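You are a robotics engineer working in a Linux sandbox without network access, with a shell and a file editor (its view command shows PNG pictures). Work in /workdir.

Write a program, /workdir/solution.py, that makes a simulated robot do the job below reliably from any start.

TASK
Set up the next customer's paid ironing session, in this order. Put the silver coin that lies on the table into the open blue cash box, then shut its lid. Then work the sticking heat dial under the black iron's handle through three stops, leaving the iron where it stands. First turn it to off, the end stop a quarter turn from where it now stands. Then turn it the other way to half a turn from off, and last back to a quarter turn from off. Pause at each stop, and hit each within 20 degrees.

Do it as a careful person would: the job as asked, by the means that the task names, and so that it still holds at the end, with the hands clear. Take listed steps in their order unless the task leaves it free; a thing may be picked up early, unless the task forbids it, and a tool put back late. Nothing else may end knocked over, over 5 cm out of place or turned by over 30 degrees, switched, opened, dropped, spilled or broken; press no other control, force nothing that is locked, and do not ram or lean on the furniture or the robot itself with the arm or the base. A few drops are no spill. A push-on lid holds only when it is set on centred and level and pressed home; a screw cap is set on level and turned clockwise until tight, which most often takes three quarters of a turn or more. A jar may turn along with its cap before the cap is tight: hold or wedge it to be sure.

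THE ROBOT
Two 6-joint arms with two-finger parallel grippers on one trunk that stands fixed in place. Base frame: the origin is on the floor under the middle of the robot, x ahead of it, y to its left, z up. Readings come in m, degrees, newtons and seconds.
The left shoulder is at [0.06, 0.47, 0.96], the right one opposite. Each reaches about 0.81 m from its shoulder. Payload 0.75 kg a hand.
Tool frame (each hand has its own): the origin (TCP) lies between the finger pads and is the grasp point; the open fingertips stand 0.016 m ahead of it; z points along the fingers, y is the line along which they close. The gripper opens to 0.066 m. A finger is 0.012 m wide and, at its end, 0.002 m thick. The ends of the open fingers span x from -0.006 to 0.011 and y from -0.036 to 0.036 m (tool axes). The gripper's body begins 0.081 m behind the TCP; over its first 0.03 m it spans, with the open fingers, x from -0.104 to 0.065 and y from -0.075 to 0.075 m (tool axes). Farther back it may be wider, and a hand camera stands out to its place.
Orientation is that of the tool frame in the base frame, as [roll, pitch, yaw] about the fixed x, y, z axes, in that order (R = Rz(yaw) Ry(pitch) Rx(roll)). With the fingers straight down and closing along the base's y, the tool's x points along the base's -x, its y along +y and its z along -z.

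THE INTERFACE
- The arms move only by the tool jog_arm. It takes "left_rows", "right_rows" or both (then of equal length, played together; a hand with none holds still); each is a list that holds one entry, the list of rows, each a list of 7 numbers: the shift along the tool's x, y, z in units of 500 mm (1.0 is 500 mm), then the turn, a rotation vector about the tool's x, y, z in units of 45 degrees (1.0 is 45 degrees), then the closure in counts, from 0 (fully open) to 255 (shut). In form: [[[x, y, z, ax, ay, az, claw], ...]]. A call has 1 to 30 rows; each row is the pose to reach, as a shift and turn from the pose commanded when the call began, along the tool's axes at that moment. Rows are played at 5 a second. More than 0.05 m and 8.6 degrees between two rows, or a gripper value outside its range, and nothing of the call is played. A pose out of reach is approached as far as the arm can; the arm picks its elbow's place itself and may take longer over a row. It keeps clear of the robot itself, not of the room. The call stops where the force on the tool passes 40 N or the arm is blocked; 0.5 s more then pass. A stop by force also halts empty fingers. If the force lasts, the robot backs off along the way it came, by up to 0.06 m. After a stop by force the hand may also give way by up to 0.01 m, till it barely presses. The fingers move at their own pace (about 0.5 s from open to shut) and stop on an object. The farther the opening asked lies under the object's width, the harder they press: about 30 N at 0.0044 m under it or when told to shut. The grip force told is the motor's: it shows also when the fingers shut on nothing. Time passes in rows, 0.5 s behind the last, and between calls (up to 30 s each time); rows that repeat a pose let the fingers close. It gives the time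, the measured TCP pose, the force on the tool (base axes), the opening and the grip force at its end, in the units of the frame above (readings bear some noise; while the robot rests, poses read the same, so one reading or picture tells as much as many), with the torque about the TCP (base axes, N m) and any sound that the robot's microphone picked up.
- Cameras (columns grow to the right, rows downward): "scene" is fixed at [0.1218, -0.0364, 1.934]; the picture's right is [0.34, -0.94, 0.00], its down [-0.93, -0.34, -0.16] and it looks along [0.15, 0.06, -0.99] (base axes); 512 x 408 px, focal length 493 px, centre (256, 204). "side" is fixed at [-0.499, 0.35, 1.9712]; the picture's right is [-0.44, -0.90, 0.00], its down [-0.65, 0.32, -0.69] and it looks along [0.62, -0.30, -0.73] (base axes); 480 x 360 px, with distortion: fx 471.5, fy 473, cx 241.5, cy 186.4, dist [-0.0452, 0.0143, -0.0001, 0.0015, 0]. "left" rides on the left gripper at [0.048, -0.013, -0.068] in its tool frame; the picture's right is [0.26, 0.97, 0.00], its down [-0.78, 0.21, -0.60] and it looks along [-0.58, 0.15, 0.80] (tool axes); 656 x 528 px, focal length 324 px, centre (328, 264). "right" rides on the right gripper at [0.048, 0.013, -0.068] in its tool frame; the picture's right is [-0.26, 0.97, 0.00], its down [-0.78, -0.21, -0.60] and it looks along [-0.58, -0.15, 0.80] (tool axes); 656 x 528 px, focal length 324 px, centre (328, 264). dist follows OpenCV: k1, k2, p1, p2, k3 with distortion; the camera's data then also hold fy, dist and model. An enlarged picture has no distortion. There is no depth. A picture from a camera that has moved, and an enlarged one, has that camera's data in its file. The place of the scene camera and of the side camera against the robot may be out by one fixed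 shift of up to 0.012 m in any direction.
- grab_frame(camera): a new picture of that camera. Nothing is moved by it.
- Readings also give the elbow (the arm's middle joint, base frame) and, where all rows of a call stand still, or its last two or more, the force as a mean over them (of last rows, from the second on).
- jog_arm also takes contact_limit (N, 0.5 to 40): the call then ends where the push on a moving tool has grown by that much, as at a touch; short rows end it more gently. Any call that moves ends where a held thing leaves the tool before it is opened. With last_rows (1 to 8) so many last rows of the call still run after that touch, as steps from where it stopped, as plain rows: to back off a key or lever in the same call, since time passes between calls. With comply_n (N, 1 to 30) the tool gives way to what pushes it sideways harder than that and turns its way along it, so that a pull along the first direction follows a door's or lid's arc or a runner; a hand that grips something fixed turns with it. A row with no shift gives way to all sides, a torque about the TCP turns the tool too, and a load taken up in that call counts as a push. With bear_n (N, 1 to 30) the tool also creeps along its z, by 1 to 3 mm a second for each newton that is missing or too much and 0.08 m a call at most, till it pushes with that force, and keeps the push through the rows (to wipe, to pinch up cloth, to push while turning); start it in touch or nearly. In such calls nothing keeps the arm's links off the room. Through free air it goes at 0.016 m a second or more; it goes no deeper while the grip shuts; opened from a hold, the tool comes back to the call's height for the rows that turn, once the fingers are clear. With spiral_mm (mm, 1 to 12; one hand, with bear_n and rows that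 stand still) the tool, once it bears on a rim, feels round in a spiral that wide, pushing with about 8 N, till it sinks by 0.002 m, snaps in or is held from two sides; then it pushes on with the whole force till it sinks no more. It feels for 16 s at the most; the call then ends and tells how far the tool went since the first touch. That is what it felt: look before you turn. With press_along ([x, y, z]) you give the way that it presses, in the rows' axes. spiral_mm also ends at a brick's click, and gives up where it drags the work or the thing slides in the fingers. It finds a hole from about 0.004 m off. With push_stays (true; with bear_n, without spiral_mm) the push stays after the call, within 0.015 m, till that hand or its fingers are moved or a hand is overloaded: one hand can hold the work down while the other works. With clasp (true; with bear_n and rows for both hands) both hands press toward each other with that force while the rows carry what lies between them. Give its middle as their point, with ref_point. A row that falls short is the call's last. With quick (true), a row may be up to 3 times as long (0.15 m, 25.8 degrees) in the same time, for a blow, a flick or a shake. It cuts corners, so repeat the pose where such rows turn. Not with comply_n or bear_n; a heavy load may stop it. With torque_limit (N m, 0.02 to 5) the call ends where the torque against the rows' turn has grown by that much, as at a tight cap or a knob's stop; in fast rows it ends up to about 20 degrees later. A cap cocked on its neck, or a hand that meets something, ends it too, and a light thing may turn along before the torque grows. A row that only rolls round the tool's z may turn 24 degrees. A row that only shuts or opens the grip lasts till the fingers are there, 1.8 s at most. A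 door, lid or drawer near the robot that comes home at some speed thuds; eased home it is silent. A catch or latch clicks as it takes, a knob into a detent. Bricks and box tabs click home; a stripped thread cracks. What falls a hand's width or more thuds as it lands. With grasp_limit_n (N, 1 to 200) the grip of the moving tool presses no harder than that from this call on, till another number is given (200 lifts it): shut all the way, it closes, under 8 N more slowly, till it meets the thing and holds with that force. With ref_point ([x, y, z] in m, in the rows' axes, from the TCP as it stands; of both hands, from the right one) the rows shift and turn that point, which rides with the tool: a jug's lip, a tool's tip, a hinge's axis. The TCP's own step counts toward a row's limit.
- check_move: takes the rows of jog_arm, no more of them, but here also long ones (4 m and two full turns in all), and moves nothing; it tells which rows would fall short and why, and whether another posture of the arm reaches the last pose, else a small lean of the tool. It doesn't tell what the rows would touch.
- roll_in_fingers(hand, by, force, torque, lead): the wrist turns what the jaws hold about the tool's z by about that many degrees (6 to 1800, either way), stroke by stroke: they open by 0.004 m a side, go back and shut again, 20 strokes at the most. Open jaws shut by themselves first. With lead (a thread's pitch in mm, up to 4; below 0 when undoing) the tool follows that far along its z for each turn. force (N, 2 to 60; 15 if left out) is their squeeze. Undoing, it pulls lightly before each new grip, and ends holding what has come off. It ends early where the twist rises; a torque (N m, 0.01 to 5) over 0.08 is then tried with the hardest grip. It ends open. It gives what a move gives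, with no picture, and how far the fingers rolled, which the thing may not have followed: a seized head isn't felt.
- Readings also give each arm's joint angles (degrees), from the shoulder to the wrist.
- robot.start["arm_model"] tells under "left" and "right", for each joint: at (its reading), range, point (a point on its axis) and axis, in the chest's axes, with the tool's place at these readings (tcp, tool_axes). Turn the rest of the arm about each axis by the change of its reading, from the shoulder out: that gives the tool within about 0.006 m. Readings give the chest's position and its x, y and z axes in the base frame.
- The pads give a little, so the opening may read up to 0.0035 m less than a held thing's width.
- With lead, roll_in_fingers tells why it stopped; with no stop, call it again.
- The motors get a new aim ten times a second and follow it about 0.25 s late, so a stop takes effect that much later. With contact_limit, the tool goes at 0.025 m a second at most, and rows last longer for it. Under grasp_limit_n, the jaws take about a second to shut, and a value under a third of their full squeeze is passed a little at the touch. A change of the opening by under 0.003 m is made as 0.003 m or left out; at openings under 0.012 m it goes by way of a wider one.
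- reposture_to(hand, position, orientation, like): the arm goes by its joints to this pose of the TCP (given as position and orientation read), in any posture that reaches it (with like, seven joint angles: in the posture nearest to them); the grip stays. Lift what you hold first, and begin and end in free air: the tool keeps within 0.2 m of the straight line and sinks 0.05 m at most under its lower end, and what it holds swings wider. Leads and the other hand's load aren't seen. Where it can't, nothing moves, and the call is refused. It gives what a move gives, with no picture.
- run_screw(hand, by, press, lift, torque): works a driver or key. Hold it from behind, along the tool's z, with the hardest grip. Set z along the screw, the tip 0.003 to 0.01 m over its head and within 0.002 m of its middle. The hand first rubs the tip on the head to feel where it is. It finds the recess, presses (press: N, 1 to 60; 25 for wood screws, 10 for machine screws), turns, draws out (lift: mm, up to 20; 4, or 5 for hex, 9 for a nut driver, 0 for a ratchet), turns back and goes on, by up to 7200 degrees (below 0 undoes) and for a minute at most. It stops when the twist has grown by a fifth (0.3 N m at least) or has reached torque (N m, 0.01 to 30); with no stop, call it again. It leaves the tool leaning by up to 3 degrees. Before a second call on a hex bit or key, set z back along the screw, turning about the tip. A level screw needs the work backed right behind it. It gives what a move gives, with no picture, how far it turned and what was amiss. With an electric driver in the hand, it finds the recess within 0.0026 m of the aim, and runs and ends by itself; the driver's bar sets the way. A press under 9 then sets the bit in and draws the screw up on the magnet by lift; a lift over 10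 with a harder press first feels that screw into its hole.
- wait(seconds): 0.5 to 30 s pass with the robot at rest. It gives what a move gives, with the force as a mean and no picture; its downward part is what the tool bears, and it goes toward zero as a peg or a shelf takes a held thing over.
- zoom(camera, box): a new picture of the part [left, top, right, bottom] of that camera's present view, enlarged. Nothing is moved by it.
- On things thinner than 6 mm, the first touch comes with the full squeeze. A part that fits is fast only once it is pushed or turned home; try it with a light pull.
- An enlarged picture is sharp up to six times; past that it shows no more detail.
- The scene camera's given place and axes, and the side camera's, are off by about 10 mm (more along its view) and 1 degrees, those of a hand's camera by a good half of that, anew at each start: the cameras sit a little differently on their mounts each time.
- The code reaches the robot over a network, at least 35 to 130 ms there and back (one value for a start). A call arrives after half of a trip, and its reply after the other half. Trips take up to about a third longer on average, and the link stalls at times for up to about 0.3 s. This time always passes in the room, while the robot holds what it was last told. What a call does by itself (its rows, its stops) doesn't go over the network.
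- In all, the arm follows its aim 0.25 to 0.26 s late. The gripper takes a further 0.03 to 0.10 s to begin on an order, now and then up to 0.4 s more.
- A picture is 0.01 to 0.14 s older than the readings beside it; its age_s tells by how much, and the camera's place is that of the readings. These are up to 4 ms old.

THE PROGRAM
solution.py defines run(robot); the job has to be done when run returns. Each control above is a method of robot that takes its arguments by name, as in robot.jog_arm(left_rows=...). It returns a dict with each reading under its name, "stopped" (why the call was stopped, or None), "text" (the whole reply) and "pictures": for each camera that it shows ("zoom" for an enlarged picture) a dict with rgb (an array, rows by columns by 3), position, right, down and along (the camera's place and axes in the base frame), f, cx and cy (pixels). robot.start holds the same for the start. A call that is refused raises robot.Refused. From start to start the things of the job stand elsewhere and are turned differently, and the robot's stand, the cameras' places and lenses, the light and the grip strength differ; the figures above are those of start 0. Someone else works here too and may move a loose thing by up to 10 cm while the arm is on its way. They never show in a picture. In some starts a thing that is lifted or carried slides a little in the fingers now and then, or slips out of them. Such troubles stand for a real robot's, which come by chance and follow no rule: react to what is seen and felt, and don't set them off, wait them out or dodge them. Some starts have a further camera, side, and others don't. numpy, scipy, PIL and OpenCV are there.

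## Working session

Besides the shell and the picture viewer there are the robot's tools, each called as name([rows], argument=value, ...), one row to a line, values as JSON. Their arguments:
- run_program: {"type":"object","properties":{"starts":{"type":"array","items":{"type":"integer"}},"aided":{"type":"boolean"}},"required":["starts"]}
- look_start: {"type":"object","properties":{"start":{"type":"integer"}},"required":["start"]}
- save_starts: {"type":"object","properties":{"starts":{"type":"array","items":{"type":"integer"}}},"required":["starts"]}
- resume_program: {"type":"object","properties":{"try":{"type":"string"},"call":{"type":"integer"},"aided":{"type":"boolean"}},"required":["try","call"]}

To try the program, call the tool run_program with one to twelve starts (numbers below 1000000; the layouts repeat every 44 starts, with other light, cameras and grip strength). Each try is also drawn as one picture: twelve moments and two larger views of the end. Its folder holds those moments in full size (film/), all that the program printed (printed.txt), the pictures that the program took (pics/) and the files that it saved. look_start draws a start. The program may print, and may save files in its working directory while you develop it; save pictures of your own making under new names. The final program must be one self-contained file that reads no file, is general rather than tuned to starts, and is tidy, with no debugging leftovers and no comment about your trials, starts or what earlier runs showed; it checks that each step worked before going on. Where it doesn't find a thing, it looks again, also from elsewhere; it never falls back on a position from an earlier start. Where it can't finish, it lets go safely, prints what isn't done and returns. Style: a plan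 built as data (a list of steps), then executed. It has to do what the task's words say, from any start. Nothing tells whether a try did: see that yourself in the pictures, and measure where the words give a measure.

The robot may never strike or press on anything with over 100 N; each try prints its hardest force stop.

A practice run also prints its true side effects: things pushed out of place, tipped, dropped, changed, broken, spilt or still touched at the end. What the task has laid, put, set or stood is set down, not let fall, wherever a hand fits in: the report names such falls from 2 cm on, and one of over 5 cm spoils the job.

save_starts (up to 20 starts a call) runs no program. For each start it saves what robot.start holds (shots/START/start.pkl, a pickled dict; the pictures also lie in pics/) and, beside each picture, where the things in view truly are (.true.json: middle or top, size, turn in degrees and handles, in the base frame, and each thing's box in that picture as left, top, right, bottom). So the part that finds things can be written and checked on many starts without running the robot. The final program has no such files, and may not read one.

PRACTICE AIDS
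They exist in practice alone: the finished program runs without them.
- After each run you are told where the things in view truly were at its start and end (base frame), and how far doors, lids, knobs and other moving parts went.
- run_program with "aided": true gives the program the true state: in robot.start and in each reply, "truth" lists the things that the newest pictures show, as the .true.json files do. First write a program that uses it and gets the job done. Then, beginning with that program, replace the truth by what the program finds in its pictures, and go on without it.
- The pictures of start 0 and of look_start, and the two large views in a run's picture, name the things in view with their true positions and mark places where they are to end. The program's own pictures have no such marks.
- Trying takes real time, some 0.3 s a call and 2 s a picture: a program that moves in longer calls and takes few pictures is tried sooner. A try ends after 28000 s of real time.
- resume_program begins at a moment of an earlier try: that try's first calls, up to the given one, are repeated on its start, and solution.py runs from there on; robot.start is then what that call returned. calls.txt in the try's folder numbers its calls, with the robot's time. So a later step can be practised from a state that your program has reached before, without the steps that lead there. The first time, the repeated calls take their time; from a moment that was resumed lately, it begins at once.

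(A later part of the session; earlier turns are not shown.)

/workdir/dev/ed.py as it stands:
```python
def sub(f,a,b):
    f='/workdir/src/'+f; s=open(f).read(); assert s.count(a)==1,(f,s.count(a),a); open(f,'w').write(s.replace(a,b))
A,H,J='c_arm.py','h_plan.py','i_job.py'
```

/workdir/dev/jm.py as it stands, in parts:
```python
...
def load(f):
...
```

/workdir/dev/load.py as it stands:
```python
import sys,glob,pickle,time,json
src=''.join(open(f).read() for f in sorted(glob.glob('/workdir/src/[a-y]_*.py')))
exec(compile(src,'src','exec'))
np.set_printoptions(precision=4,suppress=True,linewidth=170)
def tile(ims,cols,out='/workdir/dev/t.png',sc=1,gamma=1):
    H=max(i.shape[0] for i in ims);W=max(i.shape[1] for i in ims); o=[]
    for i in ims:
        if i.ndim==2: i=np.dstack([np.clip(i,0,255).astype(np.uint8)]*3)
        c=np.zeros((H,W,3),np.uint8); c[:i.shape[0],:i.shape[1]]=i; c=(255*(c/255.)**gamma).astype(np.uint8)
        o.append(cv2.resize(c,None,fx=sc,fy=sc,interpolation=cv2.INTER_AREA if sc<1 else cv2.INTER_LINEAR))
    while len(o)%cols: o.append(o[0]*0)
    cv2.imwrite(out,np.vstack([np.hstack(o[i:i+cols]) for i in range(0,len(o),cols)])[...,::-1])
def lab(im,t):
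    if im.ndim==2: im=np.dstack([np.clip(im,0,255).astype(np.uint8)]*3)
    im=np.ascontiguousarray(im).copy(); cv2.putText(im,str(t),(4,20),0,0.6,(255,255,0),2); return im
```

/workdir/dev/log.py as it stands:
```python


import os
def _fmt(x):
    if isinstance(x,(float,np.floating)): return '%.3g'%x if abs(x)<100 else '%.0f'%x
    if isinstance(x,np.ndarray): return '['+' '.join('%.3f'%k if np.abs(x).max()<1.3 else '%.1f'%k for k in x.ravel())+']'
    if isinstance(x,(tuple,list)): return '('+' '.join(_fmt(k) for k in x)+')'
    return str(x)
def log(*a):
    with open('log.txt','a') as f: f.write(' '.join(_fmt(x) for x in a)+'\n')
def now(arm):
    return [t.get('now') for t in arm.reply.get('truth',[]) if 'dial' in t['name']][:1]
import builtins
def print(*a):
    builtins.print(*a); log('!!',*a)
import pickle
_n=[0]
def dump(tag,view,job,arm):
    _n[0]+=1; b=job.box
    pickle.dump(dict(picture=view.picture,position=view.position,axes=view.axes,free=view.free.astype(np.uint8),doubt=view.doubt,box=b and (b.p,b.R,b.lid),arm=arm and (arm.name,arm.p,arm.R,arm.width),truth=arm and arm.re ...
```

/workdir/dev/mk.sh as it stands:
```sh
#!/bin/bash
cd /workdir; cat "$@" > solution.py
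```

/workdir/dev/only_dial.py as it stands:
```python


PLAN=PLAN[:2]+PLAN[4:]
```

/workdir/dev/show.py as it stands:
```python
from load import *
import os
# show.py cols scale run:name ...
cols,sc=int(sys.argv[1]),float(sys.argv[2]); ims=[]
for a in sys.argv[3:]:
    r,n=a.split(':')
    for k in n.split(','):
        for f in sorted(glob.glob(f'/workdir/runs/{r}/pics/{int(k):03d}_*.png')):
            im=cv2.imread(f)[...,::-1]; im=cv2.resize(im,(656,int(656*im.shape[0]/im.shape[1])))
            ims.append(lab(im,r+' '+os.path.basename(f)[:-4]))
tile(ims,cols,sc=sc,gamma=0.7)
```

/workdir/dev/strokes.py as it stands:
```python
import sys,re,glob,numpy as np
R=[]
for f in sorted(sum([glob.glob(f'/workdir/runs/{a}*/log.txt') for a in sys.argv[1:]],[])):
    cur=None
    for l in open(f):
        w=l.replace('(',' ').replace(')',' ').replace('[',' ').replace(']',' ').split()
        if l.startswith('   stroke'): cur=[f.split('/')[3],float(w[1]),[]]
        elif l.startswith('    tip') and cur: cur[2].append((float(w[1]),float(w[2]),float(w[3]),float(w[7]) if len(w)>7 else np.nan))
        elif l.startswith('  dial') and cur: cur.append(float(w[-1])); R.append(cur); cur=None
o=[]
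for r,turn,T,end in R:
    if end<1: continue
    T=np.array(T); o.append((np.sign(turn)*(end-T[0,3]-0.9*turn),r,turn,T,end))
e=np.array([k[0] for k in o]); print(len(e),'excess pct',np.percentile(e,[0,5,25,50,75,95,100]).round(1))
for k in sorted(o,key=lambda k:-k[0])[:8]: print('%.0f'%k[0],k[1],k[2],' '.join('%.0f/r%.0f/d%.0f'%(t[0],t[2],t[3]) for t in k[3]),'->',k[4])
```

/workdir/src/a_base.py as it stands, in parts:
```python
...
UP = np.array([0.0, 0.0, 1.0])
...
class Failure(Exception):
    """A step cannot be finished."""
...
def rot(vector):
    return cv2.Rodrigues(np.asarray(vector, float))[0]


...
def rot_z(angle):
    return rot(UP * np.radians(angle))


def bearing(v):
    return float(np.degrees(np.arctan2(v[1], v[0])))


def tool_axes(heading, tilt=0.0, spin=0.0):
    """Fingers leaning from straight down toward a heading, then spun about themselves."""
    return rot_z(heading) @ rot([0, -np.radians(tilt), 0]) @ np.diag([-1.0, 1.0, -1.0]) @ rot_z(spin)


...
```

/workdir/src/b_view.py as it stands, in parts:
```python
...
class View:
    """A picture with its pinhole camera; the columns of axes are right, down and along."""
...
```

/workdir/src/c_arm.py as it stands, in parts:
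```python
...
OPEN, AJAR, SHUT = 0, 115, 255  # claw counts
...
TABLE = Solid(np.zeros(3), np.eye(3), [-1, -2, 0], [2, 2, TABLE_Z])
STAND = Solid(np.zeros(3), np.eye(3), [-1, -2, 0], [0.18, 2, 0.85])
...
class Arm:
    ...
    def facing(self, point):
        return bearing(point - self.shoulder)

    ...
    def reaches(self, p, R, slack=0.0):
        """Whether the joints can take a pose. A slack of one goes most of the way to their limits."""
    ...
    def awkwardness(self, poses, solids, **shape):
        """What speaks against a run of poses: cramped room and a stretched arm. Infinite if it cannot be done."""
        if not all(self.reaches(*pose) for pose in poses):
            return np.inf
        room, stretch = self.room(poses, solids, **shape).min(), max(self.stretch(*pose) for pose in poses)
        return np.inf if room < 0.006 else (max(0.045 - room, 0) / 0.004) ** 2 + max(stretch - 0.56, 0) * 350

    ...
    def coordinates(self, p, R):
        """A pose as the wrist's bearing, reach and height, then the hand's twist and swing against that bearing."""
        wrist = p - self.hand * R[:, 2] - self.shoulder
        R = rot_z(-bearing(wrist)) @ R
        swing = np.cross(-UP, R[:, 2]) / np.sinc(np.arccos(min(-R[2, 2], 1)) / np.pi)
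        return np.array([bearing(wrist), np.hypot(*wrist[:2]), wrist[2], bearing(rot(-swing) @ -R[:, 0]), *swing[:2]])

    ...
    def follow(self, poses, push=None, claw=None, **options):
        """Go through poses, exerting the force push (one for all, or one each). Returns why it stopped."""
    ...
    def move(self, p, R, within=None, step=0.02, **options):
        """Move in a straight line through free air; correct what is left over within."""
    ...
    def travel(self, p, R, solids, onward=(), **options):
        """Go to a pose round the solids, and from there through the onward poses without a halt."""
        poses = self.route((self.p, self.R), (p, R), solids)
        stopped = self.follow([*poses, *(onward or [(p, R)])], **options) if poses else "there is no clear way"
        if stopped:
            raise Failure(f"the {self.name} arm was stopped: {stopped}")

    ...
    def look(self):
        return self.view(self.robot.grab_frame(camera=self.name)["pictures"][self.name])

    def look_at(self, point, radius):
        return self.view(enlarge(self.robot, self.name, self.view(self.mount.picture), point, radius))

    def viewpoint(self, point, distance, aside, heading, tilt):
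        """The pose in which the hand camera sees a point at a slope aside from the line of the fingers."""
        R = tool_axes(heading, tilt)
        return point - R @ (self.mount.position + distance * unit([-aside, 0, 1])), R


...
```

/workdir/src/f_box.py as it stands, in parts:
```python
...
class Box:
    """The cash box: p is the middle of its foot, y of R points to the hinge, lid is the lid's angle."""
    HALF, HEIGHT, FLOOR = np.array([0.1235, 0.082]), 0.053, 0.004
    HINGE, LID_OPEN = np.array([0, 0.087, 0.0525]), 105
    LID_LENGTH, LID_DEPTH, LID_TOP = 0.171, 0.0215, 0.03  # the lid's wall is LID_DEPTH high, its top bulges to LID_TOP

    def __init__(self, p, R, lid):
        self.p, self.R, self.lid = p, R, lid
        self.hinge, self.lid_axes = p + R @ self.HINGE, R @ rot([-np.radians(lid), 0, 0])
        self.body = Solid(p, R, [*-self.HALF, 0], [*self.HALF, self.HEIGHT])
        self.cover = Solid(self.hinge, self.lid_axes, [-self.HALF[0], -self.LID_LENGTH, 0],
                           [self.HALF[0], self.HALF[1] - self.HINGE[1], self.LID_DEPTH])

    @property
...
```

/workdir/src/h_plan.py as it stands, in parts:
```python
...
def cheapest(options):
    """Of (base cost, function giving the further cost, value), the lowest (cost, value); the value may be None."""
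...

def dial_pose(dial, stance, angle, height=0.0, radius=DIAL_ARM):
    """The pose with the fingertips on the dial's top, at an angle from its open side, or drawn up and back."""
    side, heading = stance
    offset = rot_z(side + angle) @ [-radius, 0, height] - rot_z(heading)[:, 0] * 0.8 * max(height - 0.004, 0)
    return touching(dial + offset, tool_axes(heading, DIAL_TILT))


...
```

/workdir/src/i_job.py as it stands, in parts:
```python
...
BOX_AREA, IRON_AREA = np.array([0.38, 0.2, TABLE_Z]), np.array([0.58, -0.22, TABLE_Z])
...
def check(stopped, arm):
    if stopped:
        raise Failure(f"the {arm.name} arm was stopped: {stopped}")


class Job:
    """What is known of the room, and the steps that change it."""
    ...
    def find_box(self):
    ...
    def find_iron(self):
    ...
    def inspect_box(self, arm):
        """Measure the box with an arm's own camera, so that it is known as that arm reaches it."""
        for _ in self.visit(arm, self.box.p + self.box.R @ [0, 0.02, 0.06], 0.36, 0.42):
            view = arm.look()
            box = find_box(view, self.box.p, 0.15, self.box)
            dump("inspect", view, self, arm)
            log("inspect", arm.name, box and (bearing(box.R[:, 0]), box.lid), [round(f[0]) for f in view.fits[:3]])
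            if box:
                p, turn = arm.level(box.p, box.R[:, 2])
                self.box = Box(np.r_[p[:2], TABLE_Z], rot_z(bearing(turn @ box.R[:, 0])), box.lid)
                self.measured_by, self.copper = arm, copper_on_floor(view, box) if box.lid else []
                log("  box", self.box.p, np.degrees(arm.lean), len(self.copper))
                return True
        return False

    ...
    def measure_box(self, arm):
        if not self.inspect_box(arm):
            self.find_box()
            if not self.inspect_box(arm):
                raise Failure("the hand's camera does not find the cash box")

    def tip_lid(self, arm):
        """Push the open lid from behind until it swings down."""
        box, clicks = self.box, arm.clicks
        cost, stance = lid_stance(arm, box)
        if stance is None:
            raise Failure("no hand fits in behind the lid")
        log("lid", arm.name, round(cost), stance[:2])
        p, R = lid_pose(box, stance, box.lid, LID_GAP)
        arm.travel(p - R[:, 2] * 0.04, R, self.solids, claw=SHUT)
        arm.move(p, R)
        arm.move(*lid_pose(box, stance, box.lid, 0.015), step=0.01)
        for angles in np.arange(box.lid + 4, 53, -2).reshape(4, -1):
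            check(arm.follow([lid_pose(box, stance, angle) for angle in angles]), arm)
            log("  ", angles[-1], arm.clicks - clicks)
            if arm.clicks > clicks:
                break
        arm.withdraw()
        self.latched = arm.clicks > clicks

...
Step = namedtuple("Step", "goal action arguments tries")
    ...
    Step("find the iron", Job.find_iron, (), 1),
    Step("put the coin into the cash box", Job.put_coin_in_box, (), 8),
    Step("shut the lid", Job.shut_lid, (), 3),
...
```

run_program(starts=[30,31,40,5], aided=true)

```text
start 30: the program ran to its end; ended at 216 s after 149 calls; force stops 0; side effects: none; picture: runs/032_start30/film.png
truly, at the start (base frame, m): coin middle [0.423, -0.099, 0.781], turned 61.0 degrees; cash box middle [0.38, 0.254, 0.806], turned -65.0 degrees; cash box lid middle [0.498, 0.308, 0.914], turned to 105.0 degrees (shut 0.0, open 105.0); iron's heat dial middle [0.6, -0.313, 0.832], turned to 90.0 degrees (shut 0.0, open 270.0); coin middle [0.361, 0.308, 0.785], turned -56.0 degrees
truly, at the end (base frame, m): coin middle [0.423, -0.099, 0.781], turned 61.0 degrees; cash box middle [0.38, 0.254, 0.806], turned -65.0 degrees; cash box lid middle [0.498, 0.308, 0.914], turned to 105.0 degrees (shut 0.0, open 105.0); iron's heat dial middle [0.617, -0.311, 0.832], turned to 92.4 degrees (shut 0.0, open 270.0)
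truly, parts that move: cash box lid turns from 0 (shut) to 105 (open) degrees: 105 at the start, 105 to 105 on the way, 105 at the end; iron's heat dial turns from 0 (shut) to 270 (open) degrees: 90 at the start, 0.9 to 183.9 on the way, 92.4 at the end
Done.

start 31: the program ran to its end; ended at 182 s after 124 calls; force stops 0; side effects: none; picture: runs/032_start31/film.png
truly, at the start (base frame, m): coin middle [0.317, 0.048, 0.781], turned 108.0 degrees; cash box middle [0.456, 0.182, 0.806], turned -70.0 degrees; cash box lid middle [0.578, 0.227, 0.914], turned to 105.0 degrees (shut 0.0, open 105.0); iron's heat dial middle [0.59, -0.343, 0.832], turned to 90.0 degrees (shut 0.0, open 270.0); coin middle [0.441, 0.237, 0.785], turned -60.0 degrees
truly, at the end (base frame, m): coin middle [0.317, 0.048, 0.781], turned 108.0 degrees; cash box middle [0.456, 0.182, 0.806], turned -70.0 degrees; cash box lid middle [0.578, 0.227, 0.914], turned to 105.0 degrees (shut 0.0, open 105.0); iron's heat dial middle [0.593, -0.343, 0.832], turned to 92.6 degrees (shut 0.0, open 270.0)
truly, parts that move: cash box lid turns from 0 (shut) to 105 (open) degrees: 105 at the start, 105 to 105 on the way, 105 at the end; iron's heat dial turns from 0 (shut) to 270 (open) degrees: 90 at the start, 0.6 to 183.4 on the way, 92.6 at the end
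Done.

start 40: the program ran to its end; ended at 178 s after 125 calls; force stops 0; side effects: none; picture: runs/032_start40/film.png
truly, at the start (base frame, m): coin middle [0.371, -0.195, 0.781], turned 146.0 degrees; cash box middle [0.411, 0.05, 0.806], turned -163.0 degrees; cash box lid middle [0.449, -0.074, 0.914], turned to 105.0 degrees (shut 0.0, open 105.0); iron's heat dial middle [0.617, -0.328, 0.832], turned to 90.0 degrees (shut 0.0, open 270.0); coin middle [0.467, 0.062, 0.785], turned -154.0 degrees
truly, at the end (base frame, m): coin middle [0.371, -0.195, 0.781], turned 146.0 degrees; cash box middle [0.411, 0.05, 0.806], turned -163.0 degrees; cash box lid middle [0.449, -0.074, 0.914], turned to 105.0 degrees (shut 0.0, open 105.0); iron's heat dial middle [0.623, -0.325, 0.832], turned to 88.0 degrees (shut 0.0, open 270.0)
truly, parts that move: cash box lid turns from 0 (shut) to 105 (open) degrees: 105 at the start, 105 to 105 on the way, 105 at the end; iron's heat dial turns from 0 (shut) to 270 (open) degrees: 90 at the start, -0 to 187.9 on the way, 88 at the end
Done.

start 5: the program ran to its end; ended at 177 s after 125 calls; force stops 0; side effects: none; picture: runs/032_start5/film.png
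truly, at the start (base frame, m): coin middle [0.465, 0.068, 0.781], turned 45.0 degrees; cash box middle [0.431, 0.288, 0.806], turned 91.0 degrees; cash box lid middle [0.301, 0.286, 0.914], turned to 105.0 degrees (shut 0.0, open 105.0); iron's heat dial middle [0.586, -0.183, 0.832], turned to 90.0 degrees (shut 0.0, open 270.0); coin middle [0.427, 0.231, 0.785], turned 100.0 degrees
truly, at the end (base frame, m): coin middle [0.465, 0.068, 0.781], turned 45.0 degrees; cash box middle [0.431, 0.288, 0.806], turned 91.0 degrees; cash box lid middle [0.301, 0.286, 0.914], turned to 105.0 degrees (shut 0.0, open 105.0); iron's heat dial middle [0.587, -0.183, 0.832], turned to 90.9 degrees (shut 0.0, open 270.0)
truly, parts that move: cash box lid turns from 0 (shut) to 105 (open) degrees: 105 at the start, 105 to 105 on the way, 105 at the end; iron's heat dial turns from 0 (shut) to 270 (open) degrees: 90 at the start, 0.6 to 178.8 on the way, 90.9 at the end
Done.
```

look_start(start=44)

```text
t: 0.0
left_position: [0.2828, 0.3085, 1.1721]
left_orientation: [179.7, -0.2, 179.9]
left_force: [-0.3, 0.0, -0.6]
left_wrist_torque: [0.03, 0.01, -0.02]
left_grip_width: 0.066
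left_gripper_force: 0.1
left_joint angles: [36.0, -12.0, 0.0, 81.3, -0.1, 111.1, 35.8]
left_elbow: [0.057, 0.472, 1.2659]
right_position: [0.3002, -0.4702, 1.1583]
right_orientation: [179.9, -0.4, 180.0]
right_force: [-0.2, 0.1, -0.6]
right_wrist_torque: [-0.01, -0.04, 0.02]
right_grip_width: 0.066
right_gripper_force: 0.1
right_joint angles: [-0.1, -19.3, 0.0, 90.8, 0.1, 108.9, -0.1]
right_elbow: [0.0171, -0.4701, 1.2631]
chest position: [-0.0001, -0.0, 0.9599]
chest axes: [[1.0, 0.0, 0.0], [0.0, 1.0, 0.0], [0.0, 0.0, 1.0]]
pictures: runs/033_start44/pics/000_scene.png, runs/033_start44/pics/000_right.png, runs/033_start44/pics/000_left.png, runs/033_start44/pics/000_side.png
```

```bash
cd /workdir && python dev/show.py 2 1 033_start44:0 && python dev/strokes.py 032 && awk '/^dial/{p=1} p' runs/032_start30/log.txt | grep -v tip | cut -c1-70 | paste - - - | head -30
```

```text
39 excess pct [-16.9  -9.5  -1.    1.5   4.1   7.6  11.4]
11 032_start31 -38.4 13/r20/d182 21/r22/d183 15/r22/d177 -4/r21/d157 -23/r21/d136 -> 136.0
8 032_start5 -36.5 16/r22/d178 17/r21/d177 4/r21/d164 -11/r21/d148 -21/r20/d138 -> 137.0
8 032_start5 -27.2 13/r22/d137 14/r22/d134 10/r21/d130 -4/r21/d117 -13/r20/d106 -> 105.0
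7 032_start30 37.7 -25/r20/d91 -14/r21/d93 -4/r22/d102 8/r23/d114 28/r22/d131 -> 132.0
7 032_start40 28.7 -16/r20/d155 -16/r22/d155 -16/r22/d155 3/r22/d174 17/r21/d188 -> 188.0
6 032_start31 -25.3 10/r20/d136 11/r22/d136 3/r21/d128 -9/r21/d115 -17/r21/d107 -> 107.0
6 032_start40 -37.8 26/r21/d90 18/r22/d90 11/r23/d83 -3/r22/d70 -20/r22/d53 -> 50.0
6 032_start31 -37.8 21/r21/d90 14/r22/d89 -1/r21/d74 -14/r20/d61 -24/r20/d51 -> 50.1
dial right 15 (376 361) 17.5	  dial [0.588 -0.298 0.836] index -73.6 angle 90.0 q 2.4 (90)	   stroke -37.8
  dial [0.590 -0.297 0.838] index -73.6 angle 56.0 q 2.1 (56.2)	   press 4	   stroke -37.7
  dial [0.594 -0.296 0.837] index -73.6 angle 27.3 q 2.2 (26.3)	   press 3	   stroke -30.4
  dial [0.595 -0.296 0.838] index -73.6 angle 2.0 q 2.2 (0.9)	   press 3	  dial [0.596 -0.296 0.838] index -73.6 angle 2.0 q 2.2 (0.9)
   stroke 57.8	  dial [0.598 -0.295 0.838] index -73.6 angle 41.7 q 2.3 (41.9)	   press 3
   stroke 64.6	  dial [0.599 -0.295 0.838] index -73.6 angle 90.2 q 2.3 (90.7)	   press 3
   stroke 37.7	  dial [0.599 -0.295 0.838] index -73.6 angle 131.0 q 2.3 (132)	   press 3
   stroke 30	  dial [0.602 -0.295 0.837] index -73.6 angle 157.1 q 2.1 (158)	   press 3
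   stroke 25.4	  dial [0.602 -0.295 0.838] index -73.6 angle 163.5 q 2.1 (164)	   press 4
   stroke 18.3	  dial [0.603 -0.295 0.838] index -73.6 angle 183.0 q 2.2 (184)	   press 4
  dial [0.603 -0.295 0.838] index -73.6 angle 183.0 q 2.1 (184)	   stroke -39.4	  dial [0.606 -0.295 0.838] index -73.6 angle 148.1 q 2.1 (148)
   press 3	   stroke -40.1	  dial [0.607 -0.294 0.837] index -73.6 angle 112.8 q 2.5 (113)
   press 3	   stroke -25.3	  dial [0.608 -0.295 0.838] index -73.6 angle 92.2 q 2.4 (92.4)
   press 3	!! Done.	
```

View /workdir/dev/t.png

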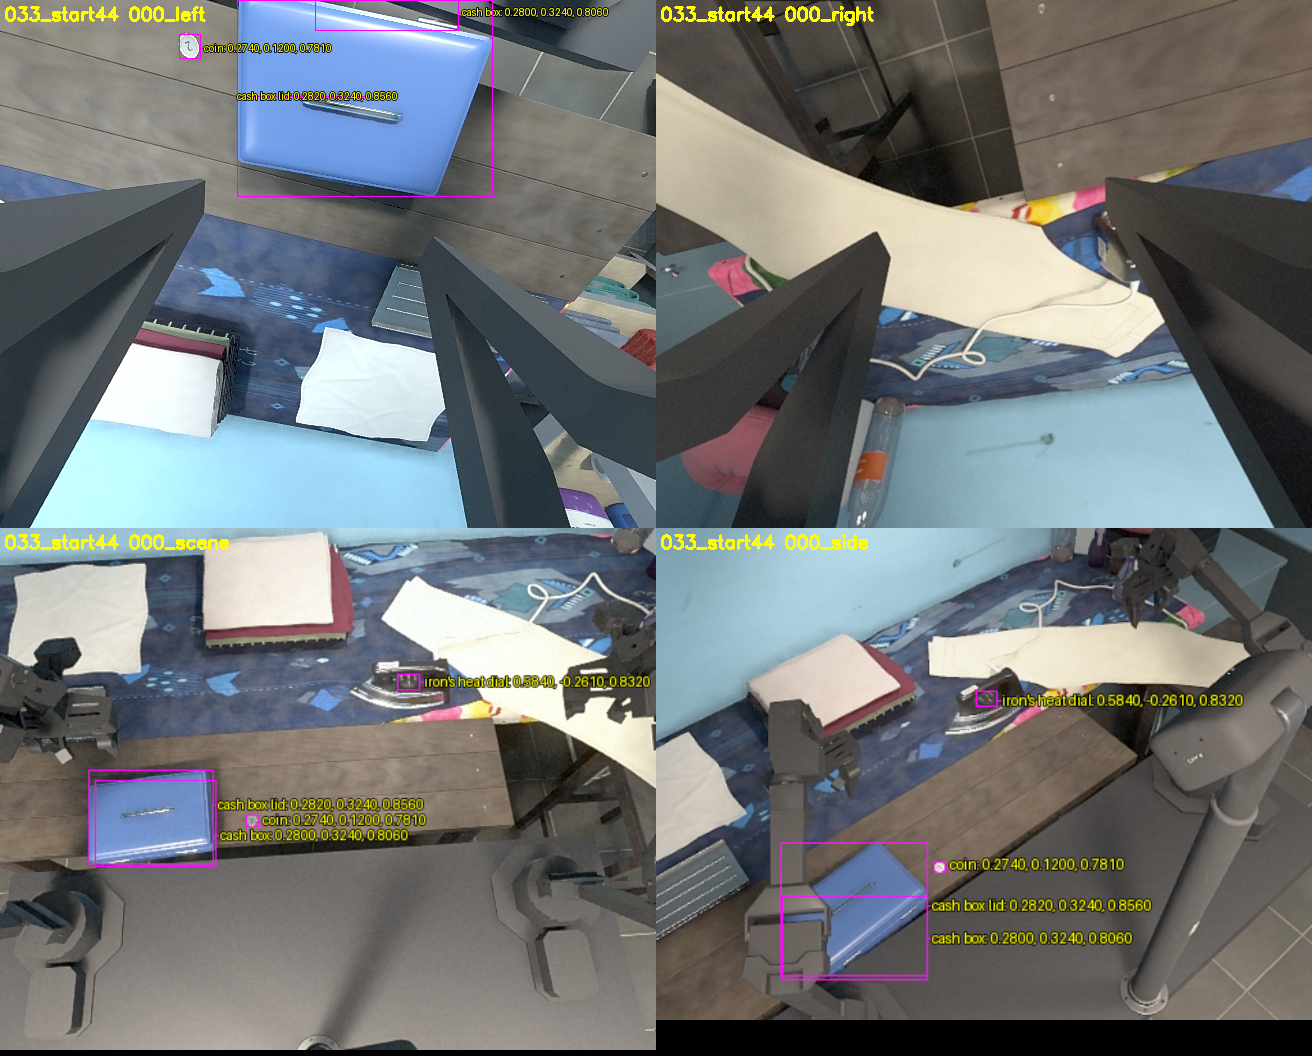

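```bash
cd /workdir && cat > dev/probe.py <<'E'


def run(robot):
    job = Job(robot)
    job.find_box(); job.find_iron()
    arm = job.arms[0]
    job.inspect_box(arm)
    log([t for t in arm.reply['truth'] if 'box' in t['name']])
    b = job.box
    for side, off, tilt, d in ((-1, 0, -20, 0.2), (-1, 0, 0, 0.2), (1, 160, 0, 0.2), (1, 90, 0, 0.2)):
        s = side * np.sign(b.R[0, 1]) * -1
        pt = b.p + b.R @ [0, 0.085 * s, 0.055]
        p, R = arm.viewpoint(pt, d, 0.5, arm.facing(pt) + off, tilt)
        log(side, pt, arm.reaches(p, R))
        try:
            arm.travel(p, R, job.solids)
            dump("probe", arm.look(), job, arm)
            arm.look_at(pt, 0.05)
        except Failure as e:
            log(e)
E
dev/mk.sh src/[a-i]_*.py dev/log.py dev/probe.py
```

```text
(no output)
```

run_program(starts=[0], aided=true)

```text
start 0: the program ran to its end; ended at 27 s after 17 calls; force stops 0; side effects: none; picture: runs/034_start0/film.png
truly, at the start (base frame, m): coin middle [0.274, 0.12, 0.781], turned -59.0 degrees; cash box middle [0.28, 0.324, 0.806], turned 95.0 degrees; cash box lid middle [0.282, 0.324, 0.856], turned to -0.0 degrees (shut 0.0, open 105.0); iron's heat dial middle [0.584, -0.261, 0.832], turned to 90.0 degrees (shut 0.0, open 270.0)
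truly, at the end (base frame, m): coin middle [0.274, 0.12, 0.781], turned -59.0 degrees; cash box middle [0.28, 0.324, 0.806], turned 95.0 degrees; cash box lid middle [0.282, 0.324, 0.856], turned to -0.0 degrees (shut 0.0, open 105.0); iron's heat dial middle [0.584, -0.261, 0.832], turned to 90.0 degrees (shut 0.0, open 270.0)
truly, parts that move: cash box lid turns from 0 (shut) to 105 (open) degrees: -0 at the start, -0 to -0 on the way, -0 at the end; iron's heat dial turns from 0 (shut) to 270 (open) degrees: 90 at the start, 90 to 90 on the way, 90 at the end
```

```bash
cd /workdir && r=$(ls -d runs/*_start0 | tail -1); cat $r/log.txt; ls $r/pics | grep png | tr '\n' ' '; python dev/show.py 4 0.7 $(basename $r):$(ls $r/pics | grep png | grep -v ^000 | cut -c1-3 | tr '\n' ',' | sed 's/,$//')
```

```text
box [0.303 0.316 0.780] 94.7 0 35.7
iron [0.608 -0.259 0.836] 88 1.18
({'name': 'cash box', 'centre': [0.28, 0.324, 0.806], 'size': [0.25, 0.168, 0.053], 'yaw': 95.0, 'tilt': 0, 'foot_top_z': [0.78, 0.833]} {'name': 'cash box lid', 'centre': [0.282, 0.324, 0.856], 'handles': [[0.366, 0.331, 0.84]], 'moves': 'turns', 'axis': [0.08, -1.0, 0.0], 'pivot': [0.194, 0.317, 0.834], 'now': -0.0, 'shut_open': [0.0, 105.0]})
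-1 [0.388 0.323 0.835] True
-1 [0.388 0.323 0.835] True
1 [0.219 0.309 0.835] False
1 [0.219 0.309 0.835] True
000_left.png 000_right.png 000_scene.png 000_side.png 004_zoom.png 005_zoom.png 008_left.png 009_zoom.png 011_left.png 012_zoom.png 016_left.png 017_zoom.png 019_left.png 020_zoom.png 
```

View /workdir/dev/t.png

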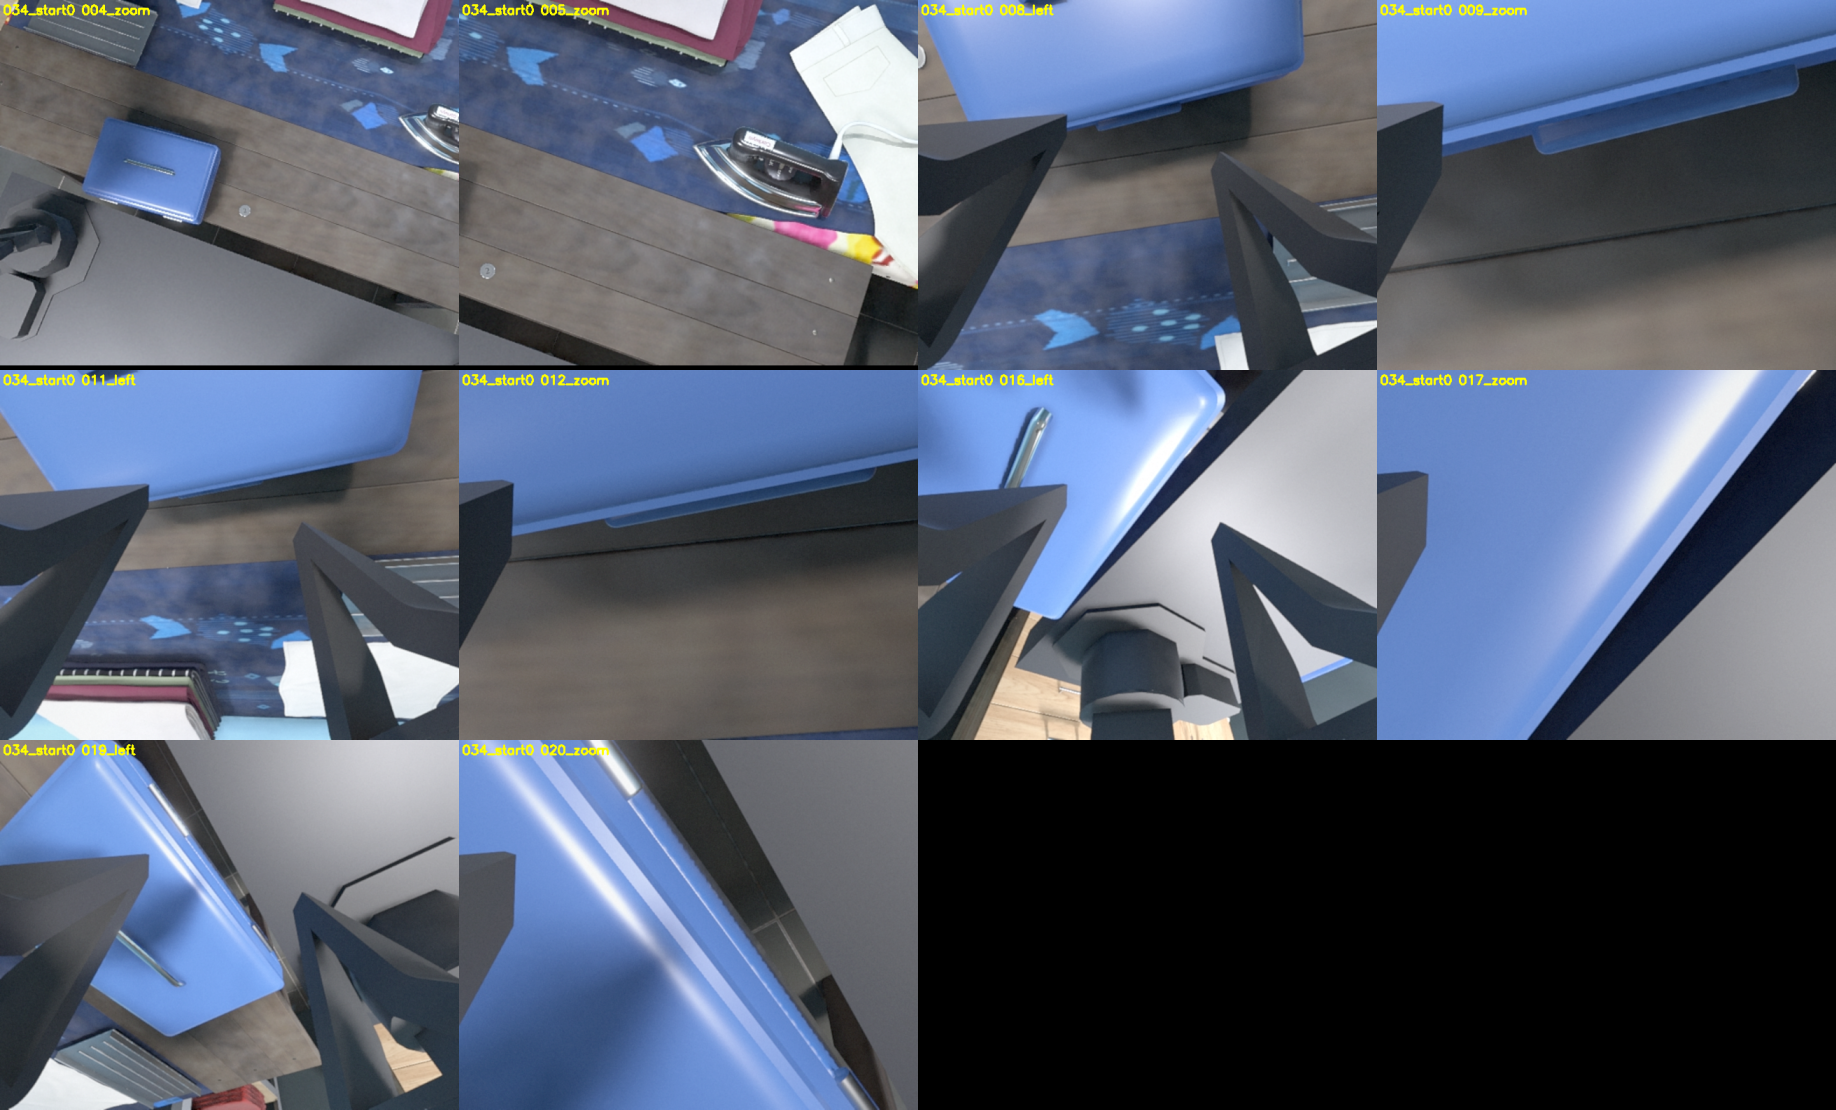

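```bash
cd /workdir/dev && python - <<'E'
from ed import *
sub(H,'''def dial_pose(''','''def lip_pose(box, stance, angle, depth):
    """The pose with the lower of the open fingers a depth in under the lid's lip, as the lid stands at an angle."""
    steepest, turn, spin = stance
    R = tool_axes(bearing(box.R[:, 1]) + turn, min(steepest, 90 - angle), spin)
    lip = box.hinge + box.R @ rot([-np.radians(angle), 0, 0]) @ Box.LIP
    return lip + R[:, 1] * np.sign(R[:, 1] @ (box.R[:, 1] + UP)) * 0.033 + R[:, 2] * (depth - 0.016), R


def lip_stance(arm, box, solids):
    """How to lift the shut lid by its lip: (cost, (tilt at first, turn from square, spin))."""
    def further(stance):
        return arm.awkwardness([lip_pose(box, stance, angle, depth) for angle in range(-5, 96, 20) for depth in (0.01, -0.04)],
                               solids, width=0.066)

    return cheapest(((60 - tilt) * 3 + abs(turn) * 2, further, (tilt, turn, spin))
                    for tilt in range(35, 61, 5) for turn in (0, -10, 10) for spin in (-90, 90))


def dial_pose(''')
sub('f_box.py','''    HINGE, LID_OPEN = np.array([0, 0.087, 0.0525]), 105
''','''    HINGE, LID_OPEN = np.array([0, 0.087, 0.0525]), 105
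    LIP = np.array([0, -0.177, 0.005])  # from the hinge
''')
sub(J,'''self.box.p + self.box.R @ [0, 0.02, 0.06], 0.36''','''self.box.p + self.box.R @ ([0, 0.02, 0.06] if self.box.lid else [0, 0, 0.1]), 0.36''')
E
cat > s.py <<'E'
from tp import *
b=Box(np.array([0.28,0.324,0.78]),rot_z(95),0); a=arms[0]
print(lip_stance(a,b,[TABLE,STAND]))
for st in [(t,0,s) for t in (35,45,50,55) for s in (-90,90)]:
    print(st,[(a.reaches(*lip_pose(b,st,g,d)),a.reaches(*lip_pose(b,st,g,d),1)) for g in (-5,35,55,95) for d in (0.01,-0.04)], a.coordinates(*lip_pose(b,st,0,0)).round(2))
for s in (0,44,88,132):
    d=pickle.load(open(f'/workdir/shots/{s}/start.pkl','rb')); v=View(d['pictures']['scene']); f=find_box(v,BOX_AREA,0.3)
    print(s,f and (f.p,bearing(f.R[:,0]),f.lid),[(round(k[0]),round(bearing(k[1].R[:,0]))) for k in v.fits[:12]])
E
python s.py
```

```text
(np.float64(73.19378767455885), (40, 0, -90))
(35, 0, -90) [(np.True_, np.True_), (np.True_, np.True_), (np.True_, np.True_), (np.True_, np.True_), (np.True_, np.True_), (np.True_, np.True_), (np.True_, np.True_), (np.True_, np.True_)] [-17.71   0.43   0.07 -67.29  -0.24   0.56]
(35, 0, 90) [(np.True_, np.True_), (np.True_, np.True_), (np.True_, np.True_), (np.True_, np.True_), (np.True_, np.True_), (np.True_, np.True_), (np.False_, np.True_), (np.False_, np.True_)] [-17.71   0.43   0.07 112.71  -0.24   0.56]
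(45, 0, -90) [(np.True_, np.True_), (np.True_, np.True_), (np.True_, np.True_), (np.False_, np.True_), (np.True_, np.True_), (np.True_, np.True_), (np.True_, np.True_), (np.True_, np.True_)] [-16.14   0.46   0.05 -68.86  -0.28   0.73]
(45, 0, 90) [(np.True_, np.True_), (np.True_, np.True_), (np.True_, np.True_), (np.False_, np.True_), (np.True_, np.True_), (np.True_, np.True_), (np.False_, np.True_), (np.False_, np.True_)] [-16.14   0.46   0.05 111.14  -0.28   0.73]
(50, 0, -90) [(np.True_, np.True_), (np.True_, np.True_), (np.True_, np.True_), (np.False_, np.False_), (np.True_, np.True_), (np.True_, np.True_), (np.True_, np.True_), (np.True_, np.True_)] [-15.49   0.47   0.04 -69.51  -0.31   0.82]
(50, 0, 90) [(np.True_, np.True_), (np.True_, np.True_), (np.True_, np.True_), (np.False_, np.False_), (np.True_, np.True_), (np.True_, np.True_), (np.False_, np.True_), (np.False_, np.True_)] [-15.49   0.47   0.04 110.49  -0.31   0.82]
(55, 0, -90) [(np.True_, np.True_), (np.True_, np.True_), (np.False_, np.True_), (np.False_, np.False_), (np.True_, np.True_), (np.True_, np.True_), (np.True_, np.True_), (np.True_, np.True_)] [-14.92   0.48   0.03 -70.08  -0.33   0.9 ]
(55, 0, 90) [(np.True_, np.True_), (np.True_, np.True_), (np.False_, np.True_), (np.False_, np.False_), (np.True_, np.True_), (np.True_, np.True_), (np.False_, np.True_), (np.False_, np.True_)] [-14.92   0.48   0.03 109.92  -0.33   0.9 ]
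0 (array([0.3068, 0.3264, 0.7627]), 95.05576388346606, 0) [(35, 95), (35, 95), (35, 95), (35, 95), (35, 95), (35, 95), (35, 95), (35, 95), (35, 95), (35, 95), (34, 94), (34, -85)]
44 (array([0.3068, 0.332 , 0.7683]), 94.96469594573371, 0) [(36, 95), (36, 95), (36, 95), (36, 95), (36, 93), (36, 93), (36, 93), (36, 95), (35, 93), (35, 93), (35, 94), (35, 93)]
88 (array([0.2742, 0.3523, 0.7799]), 93.14884198805515, 0) [(38, 93), (38, 93), (38, -87), (38, -87), (38, 93), (38, -87), (38, -87), (38, 93), (38, 93), (38, -87), (36, 93), (36, -87)]
132 (array([0.2655, 0.3583, 0.811 ]), 93.85496173300128, 0) [(34, 94), (34, 94), (34, 94), (34, 94), (34, 94), (33, 94), (33, 94), (33, 94), (33, 94), (33, 94), (33, 95), (33, -86)]
```

```bash
cd /workdir/dev && python - <<'E'
from ed import *
sub(H,'''        return arm.awkwardness([lip_pose(box, stance, angle, depth) for angle in range(-5, 96, 20) for depth in (0.01, -0.04)],
                               solids, width=0.066)
''','''        states = [(-5, -0.04), *((angle, 0.01) for angle in range(-5, 96, 20)), (95, -0.04)]
        return arm.awkwardness([lip_pose(box, stance, *state) for state in states], [*solids, TABLE, STAND], width=0.066)
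''')
sub(H,'''(60 - tilt) * 3 +''','''(60 - tilt) * 5 +''')
sub(J,'''    def tip_lid(self, arm):''','''    def lift_lid(self, arm):
        """Hook a fingertip under the lip and swing the lid up until it stands."""
        box = self.box
        cost, stance = lip_stance(arm, box, self.iron.solids)
        if stance is None:
            return
        log("lift", arm.name, cost, stance)
        arm.travel(*lip_pose(box, stance, -2, -0.05), self.solids, claw=OPEN)
        arm.move(*lip_pose(box, stance, -2, -0.012), within=0.002, step=0.01)
        arm.look()
        arm.move(*lip_pose(box, stance, -2, 0.012), step=0.004)
        arm.look()
        for angles in (np.arange(-1, 8), np.arange(8, 30, 2), np.arange(30, 60, 3), np.arange(60, 80, 3), np.arange(80, 98, 3)):
            check(arm.follow([lip_pose(box, stance, angle, 0.012 + angle / 9000) for angle in angles]), arm)
            arm.look()
            log("  ", angles[-1], (arm.p - lip_pose(box, stance, angles[-1], 0.012 + angles[-1] / 9000)[0]) * 1000, arm.force, arm.clicks,
                [(t["centre"], t.get("now"), t.get("tilt")) for t in arm.reply.get("truth", []) if "box" in t["name"]])
        arm.move(*lip_pose(box, stance, 95, -0.04))

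    def open_lid(self):
        """Open the cash box, should it be shut. Either long side of it may be the front."""
        for _ in range(2):
            if self.box.lid:
                return
            arm = min(self.arms, key=lambda arm: lip_stance(arm, self.box, self.iron.solids)[0])
            self.measure_box(arm)
            self.lift_lid(arm)
            self.measure_box(arm)
            if not self.box.lid:
                self.box = Box(self.box.p, self.box.R @ rot_z(180), 0)
        if not self.box.lid:
            raise Failure("the lid does not come up")

    def tip_lid(self, arm):''')
sub(J,'''    Step("put the coin''','''    Step("have the cash box open", Job.open_lid, (), 3),
    Step("put the coin''')
E
cd .. && printf '\n\nPLAN=PLAN[:2]+[PLAN[2]._replace(tries=1)]\n' > dev/only_open.py && printf '\n\nPLAN=PLAN[:2]+PLAN[5:]\n' > dev/only_dial.py && dev/mk.sh src/[a-i]_*.py dev/log.py dev/only_open.py
```

```text
(no output)
```

run_program(starts=[0], aided=true)

```text
start 0: the program ran to its end; ended at 78 s after 54 calls; force stops 0; side effects: none; picture: runs/035_start0/film.png
truly, at the start (base frame, m): coin middle [0.274, 0.12, 0.781], turned -59.0 degrees; cash box middle [0.28, 0.324, 0.806], turned 95.0 degrees; cash box lid middle [0.282, 0.324, 0.856], turned to -0.0 degrees (shut 0.0, open 105.0); iron's heat dial middle [0.584, -0.261, 0.832], turned to 90.0 degrees (shut 0.0, open 270.0)
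truly, at the end (base frame, m): coin middle [0.274, 0.12, 0.781], turned -59.0 degrees; cash box middle [0.28, 0.324, 0.806], turned 95.0 degrees; cash box lid middle [0.282, 0.324, 0.856], turned to -0.0 degrees (shut 0.0, open 105.0); iron's heat dial middle [0.584, -0.261, 0.832], turned to 90.0 degrees (shut 0.0, open 270.0)
truly, parts that move: cash box lid turns from 0 (shut) to 105 (open) degrees: -0 at the start, -0 to -0 on the way, -0 at the end; iron's heat dial turns from 0 (shut) to 270 (open) degrees: 90 at the start, 90 to 90 on the way, 90 at the end
Trying to have the cash box open: the lid does not come up.
Not done: have the cash box open.
Trying to have the cash box open: the lid does not come up.
```

```bash
cd /workdir && r=$(ls -d runs/*_start0 | tail -1); cat $r/log.txt | cut -c1-220; python dev/show.py 4 0.6 $(basename $r):$(ls $r/pics | grep left.png | grep -v ^000 | head -12| cut -c1-3 | tr '\n' ',' | sed 's/,$//')
```

```text
box [0.303 0.316 0.780] 94.7 0 35.7
iron [0.608 -0.259 0.836] 88 1.18
inspect left (95.4 0) (36 36 36)
  box [0.301 0.329 0.780] [2.4 2.8 0.0] 0
lift left 57.8 (55 10 -90)
   7 [0.609 -1.145 0.186] [16.1 -2.3 -5.8] 0 (((0.28 0.324 0.806) None 0) ((0.282 0.324 0.856) -0 None))
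   28 [1.296 0.044 -0.553] [16.7 -3.0 -4.3] 0 (((0.28 0.324 0.806) None 0) ((0.282 0.324 0.856) -0 None))
   57 [-1.9 1.7 1.9] [13.2 -4.3 1.6] 0 (((0.28 0.324 0.806) None 0) ((0.282 0.324 0.856) -0 None))
   78 [-1.006 -0.125 0.232] [9.6 -5.8 4.3] 0 (((0.28 0.324 0.806) None 0) ((0.282 0.324 0.856) -0 None))
   95 [0.068 0.029 -0.484] [5.2 -9.2 3.8] 0 (((0.28 0.324 0.806) None 0) ((0.282 0.324 0.856) -0 None))
inspect left (96 0) (35 35 35)
  box [0.304 0.323 0.780] [3.1 4.0 0.0] 0
inspect left (-84.3 0) (35 35 35)
  box [0.298 0.323 0.780] [3.7 2.6 0.0] 0
inspect left (-84.3 0) (34 34 34)
  box [0.297 0.322 0.780] [4.0 2.2 0.0] 0
!! Trying to have the cash box open: the lid does not come up.
!! Not done: have the cash box open.
inspect left (95.9 0) (35 35 35)
  box [0.303 0.323 0.780] [3.1 3.6 0.0] 0
lift left 57.8 (55 10 -90)
   7 [0.344 0.341 -0.414] [16.4 -3.1 -7.2] 0 (((0.28 0.324 0.806) None 0) ((0.282 0.324 0.856) -0 None))
   28 [0.105 1.155 -1.153] [16.3 -2.7 -4.6] 0 (((0.28 0.324 0.806) None 0) ((0.282 0.324 0.856) -0 None))
   57 [-2.0 0.0 2.1] [13.8 -5.6 1.3] 0 (((0.28 0.324 0.806) None 0) ((0.282 0.324 0.856) -0 None))
   78 [0.544 0.627 -0.068] [9.8 -7.0 3.2] 0 (((0.28 0.324 0.806) None 0) ((0.282 0.324 0.856) -0 None))
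   95 [-1.130 0.186 -0.684] [5.3 -8.7 3.9] 0 (((0.28 0.324 0.806) None 0) ((0.282 0.324 0.856) -0 None))
inspect left (95.9 0) (36 36 36)
  box [0.305 0.322 0.780] [3.1 4.0 0.0] 0
inspect left (-84.3 0) (35 35 35)
  box [0.298 0.323 0.780] [3.9 2.5 0.0] 0
inspect left (-84.3 0) (35 35 35)
  box [0.296 0.322 0.780] [4.3 2.1 0.0] 0
!! Trying to have the cash box open: the lid does not come up.
```

View /workdir/dev/t.png

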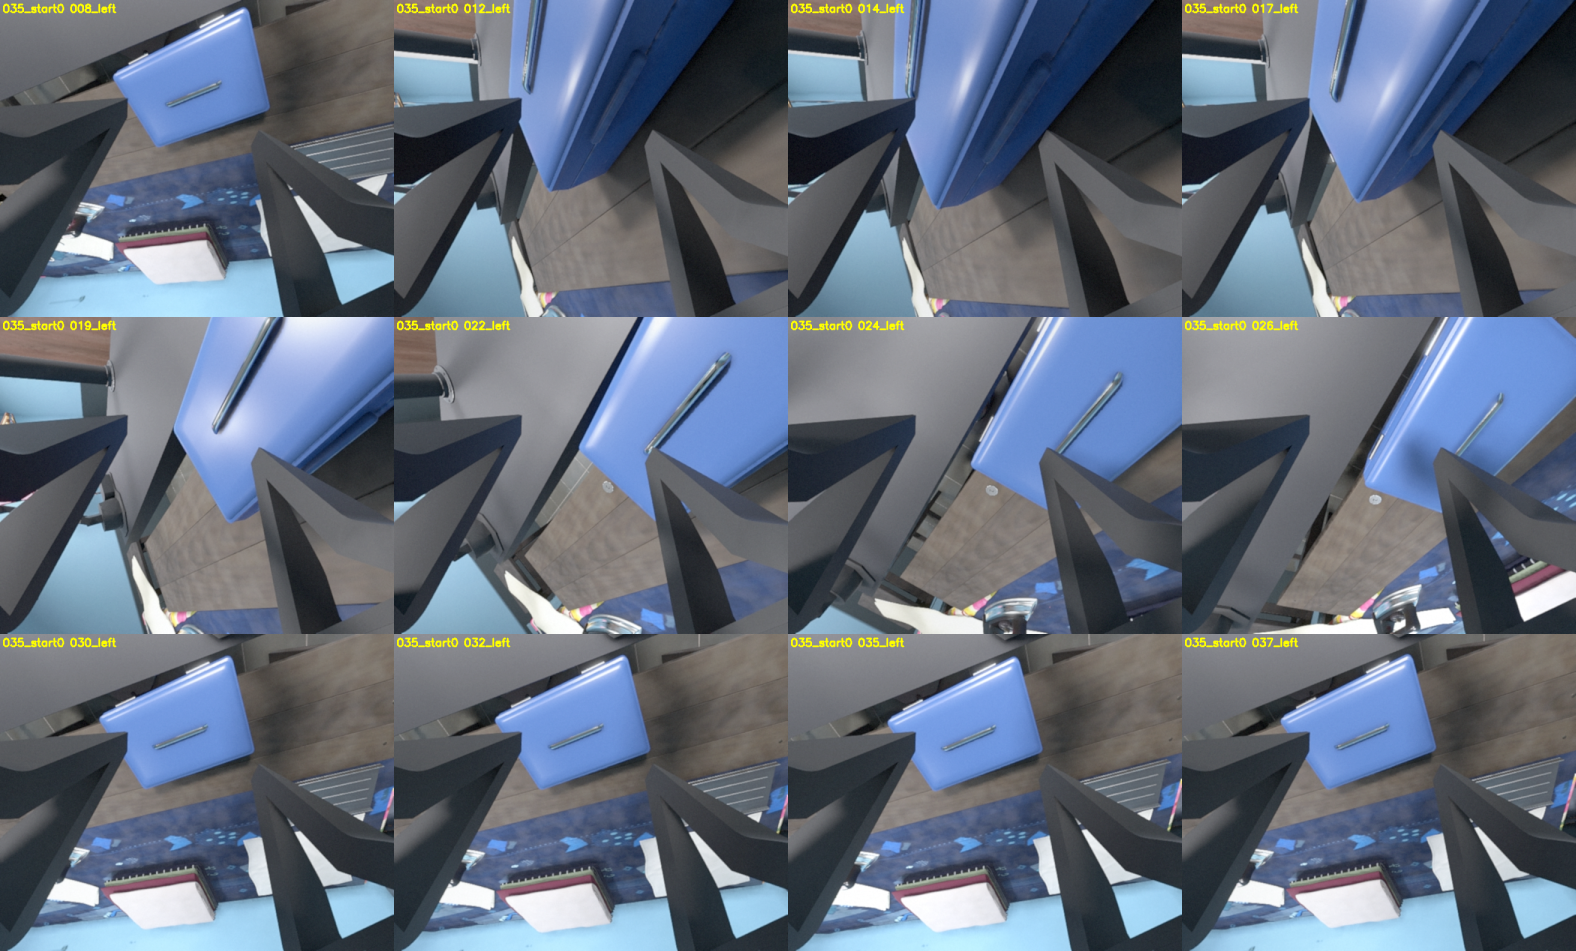

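```bash
cd /workdir && cat > dev/probe.py <<'E'


def run(robot):
    job = Job(robot)
    job.find_box(); job.find_iron()
    arm = job.arms[0]
    job.inspect_box(arm)
    box = job.box
    cost, stance = lip_stance(arm, box, job.iron.solids)
    for angle, depth in ((25, -0.1), (10, -0.08), (-2, -0.06), (-2, -0.03)):
        pose = lip_pose(box, stance, angle, depth)
        log(arm.reaches(*pose, 1))
        if arm.reaches(*pose, 1):
            arm.travel(*pose, job.solids)
            dump("probe", arm.look(), job, arm)
E
dev/mk.sh src/[a-i]_*.py dev/log.py dev/probe.py
```

```text
(no output)
```

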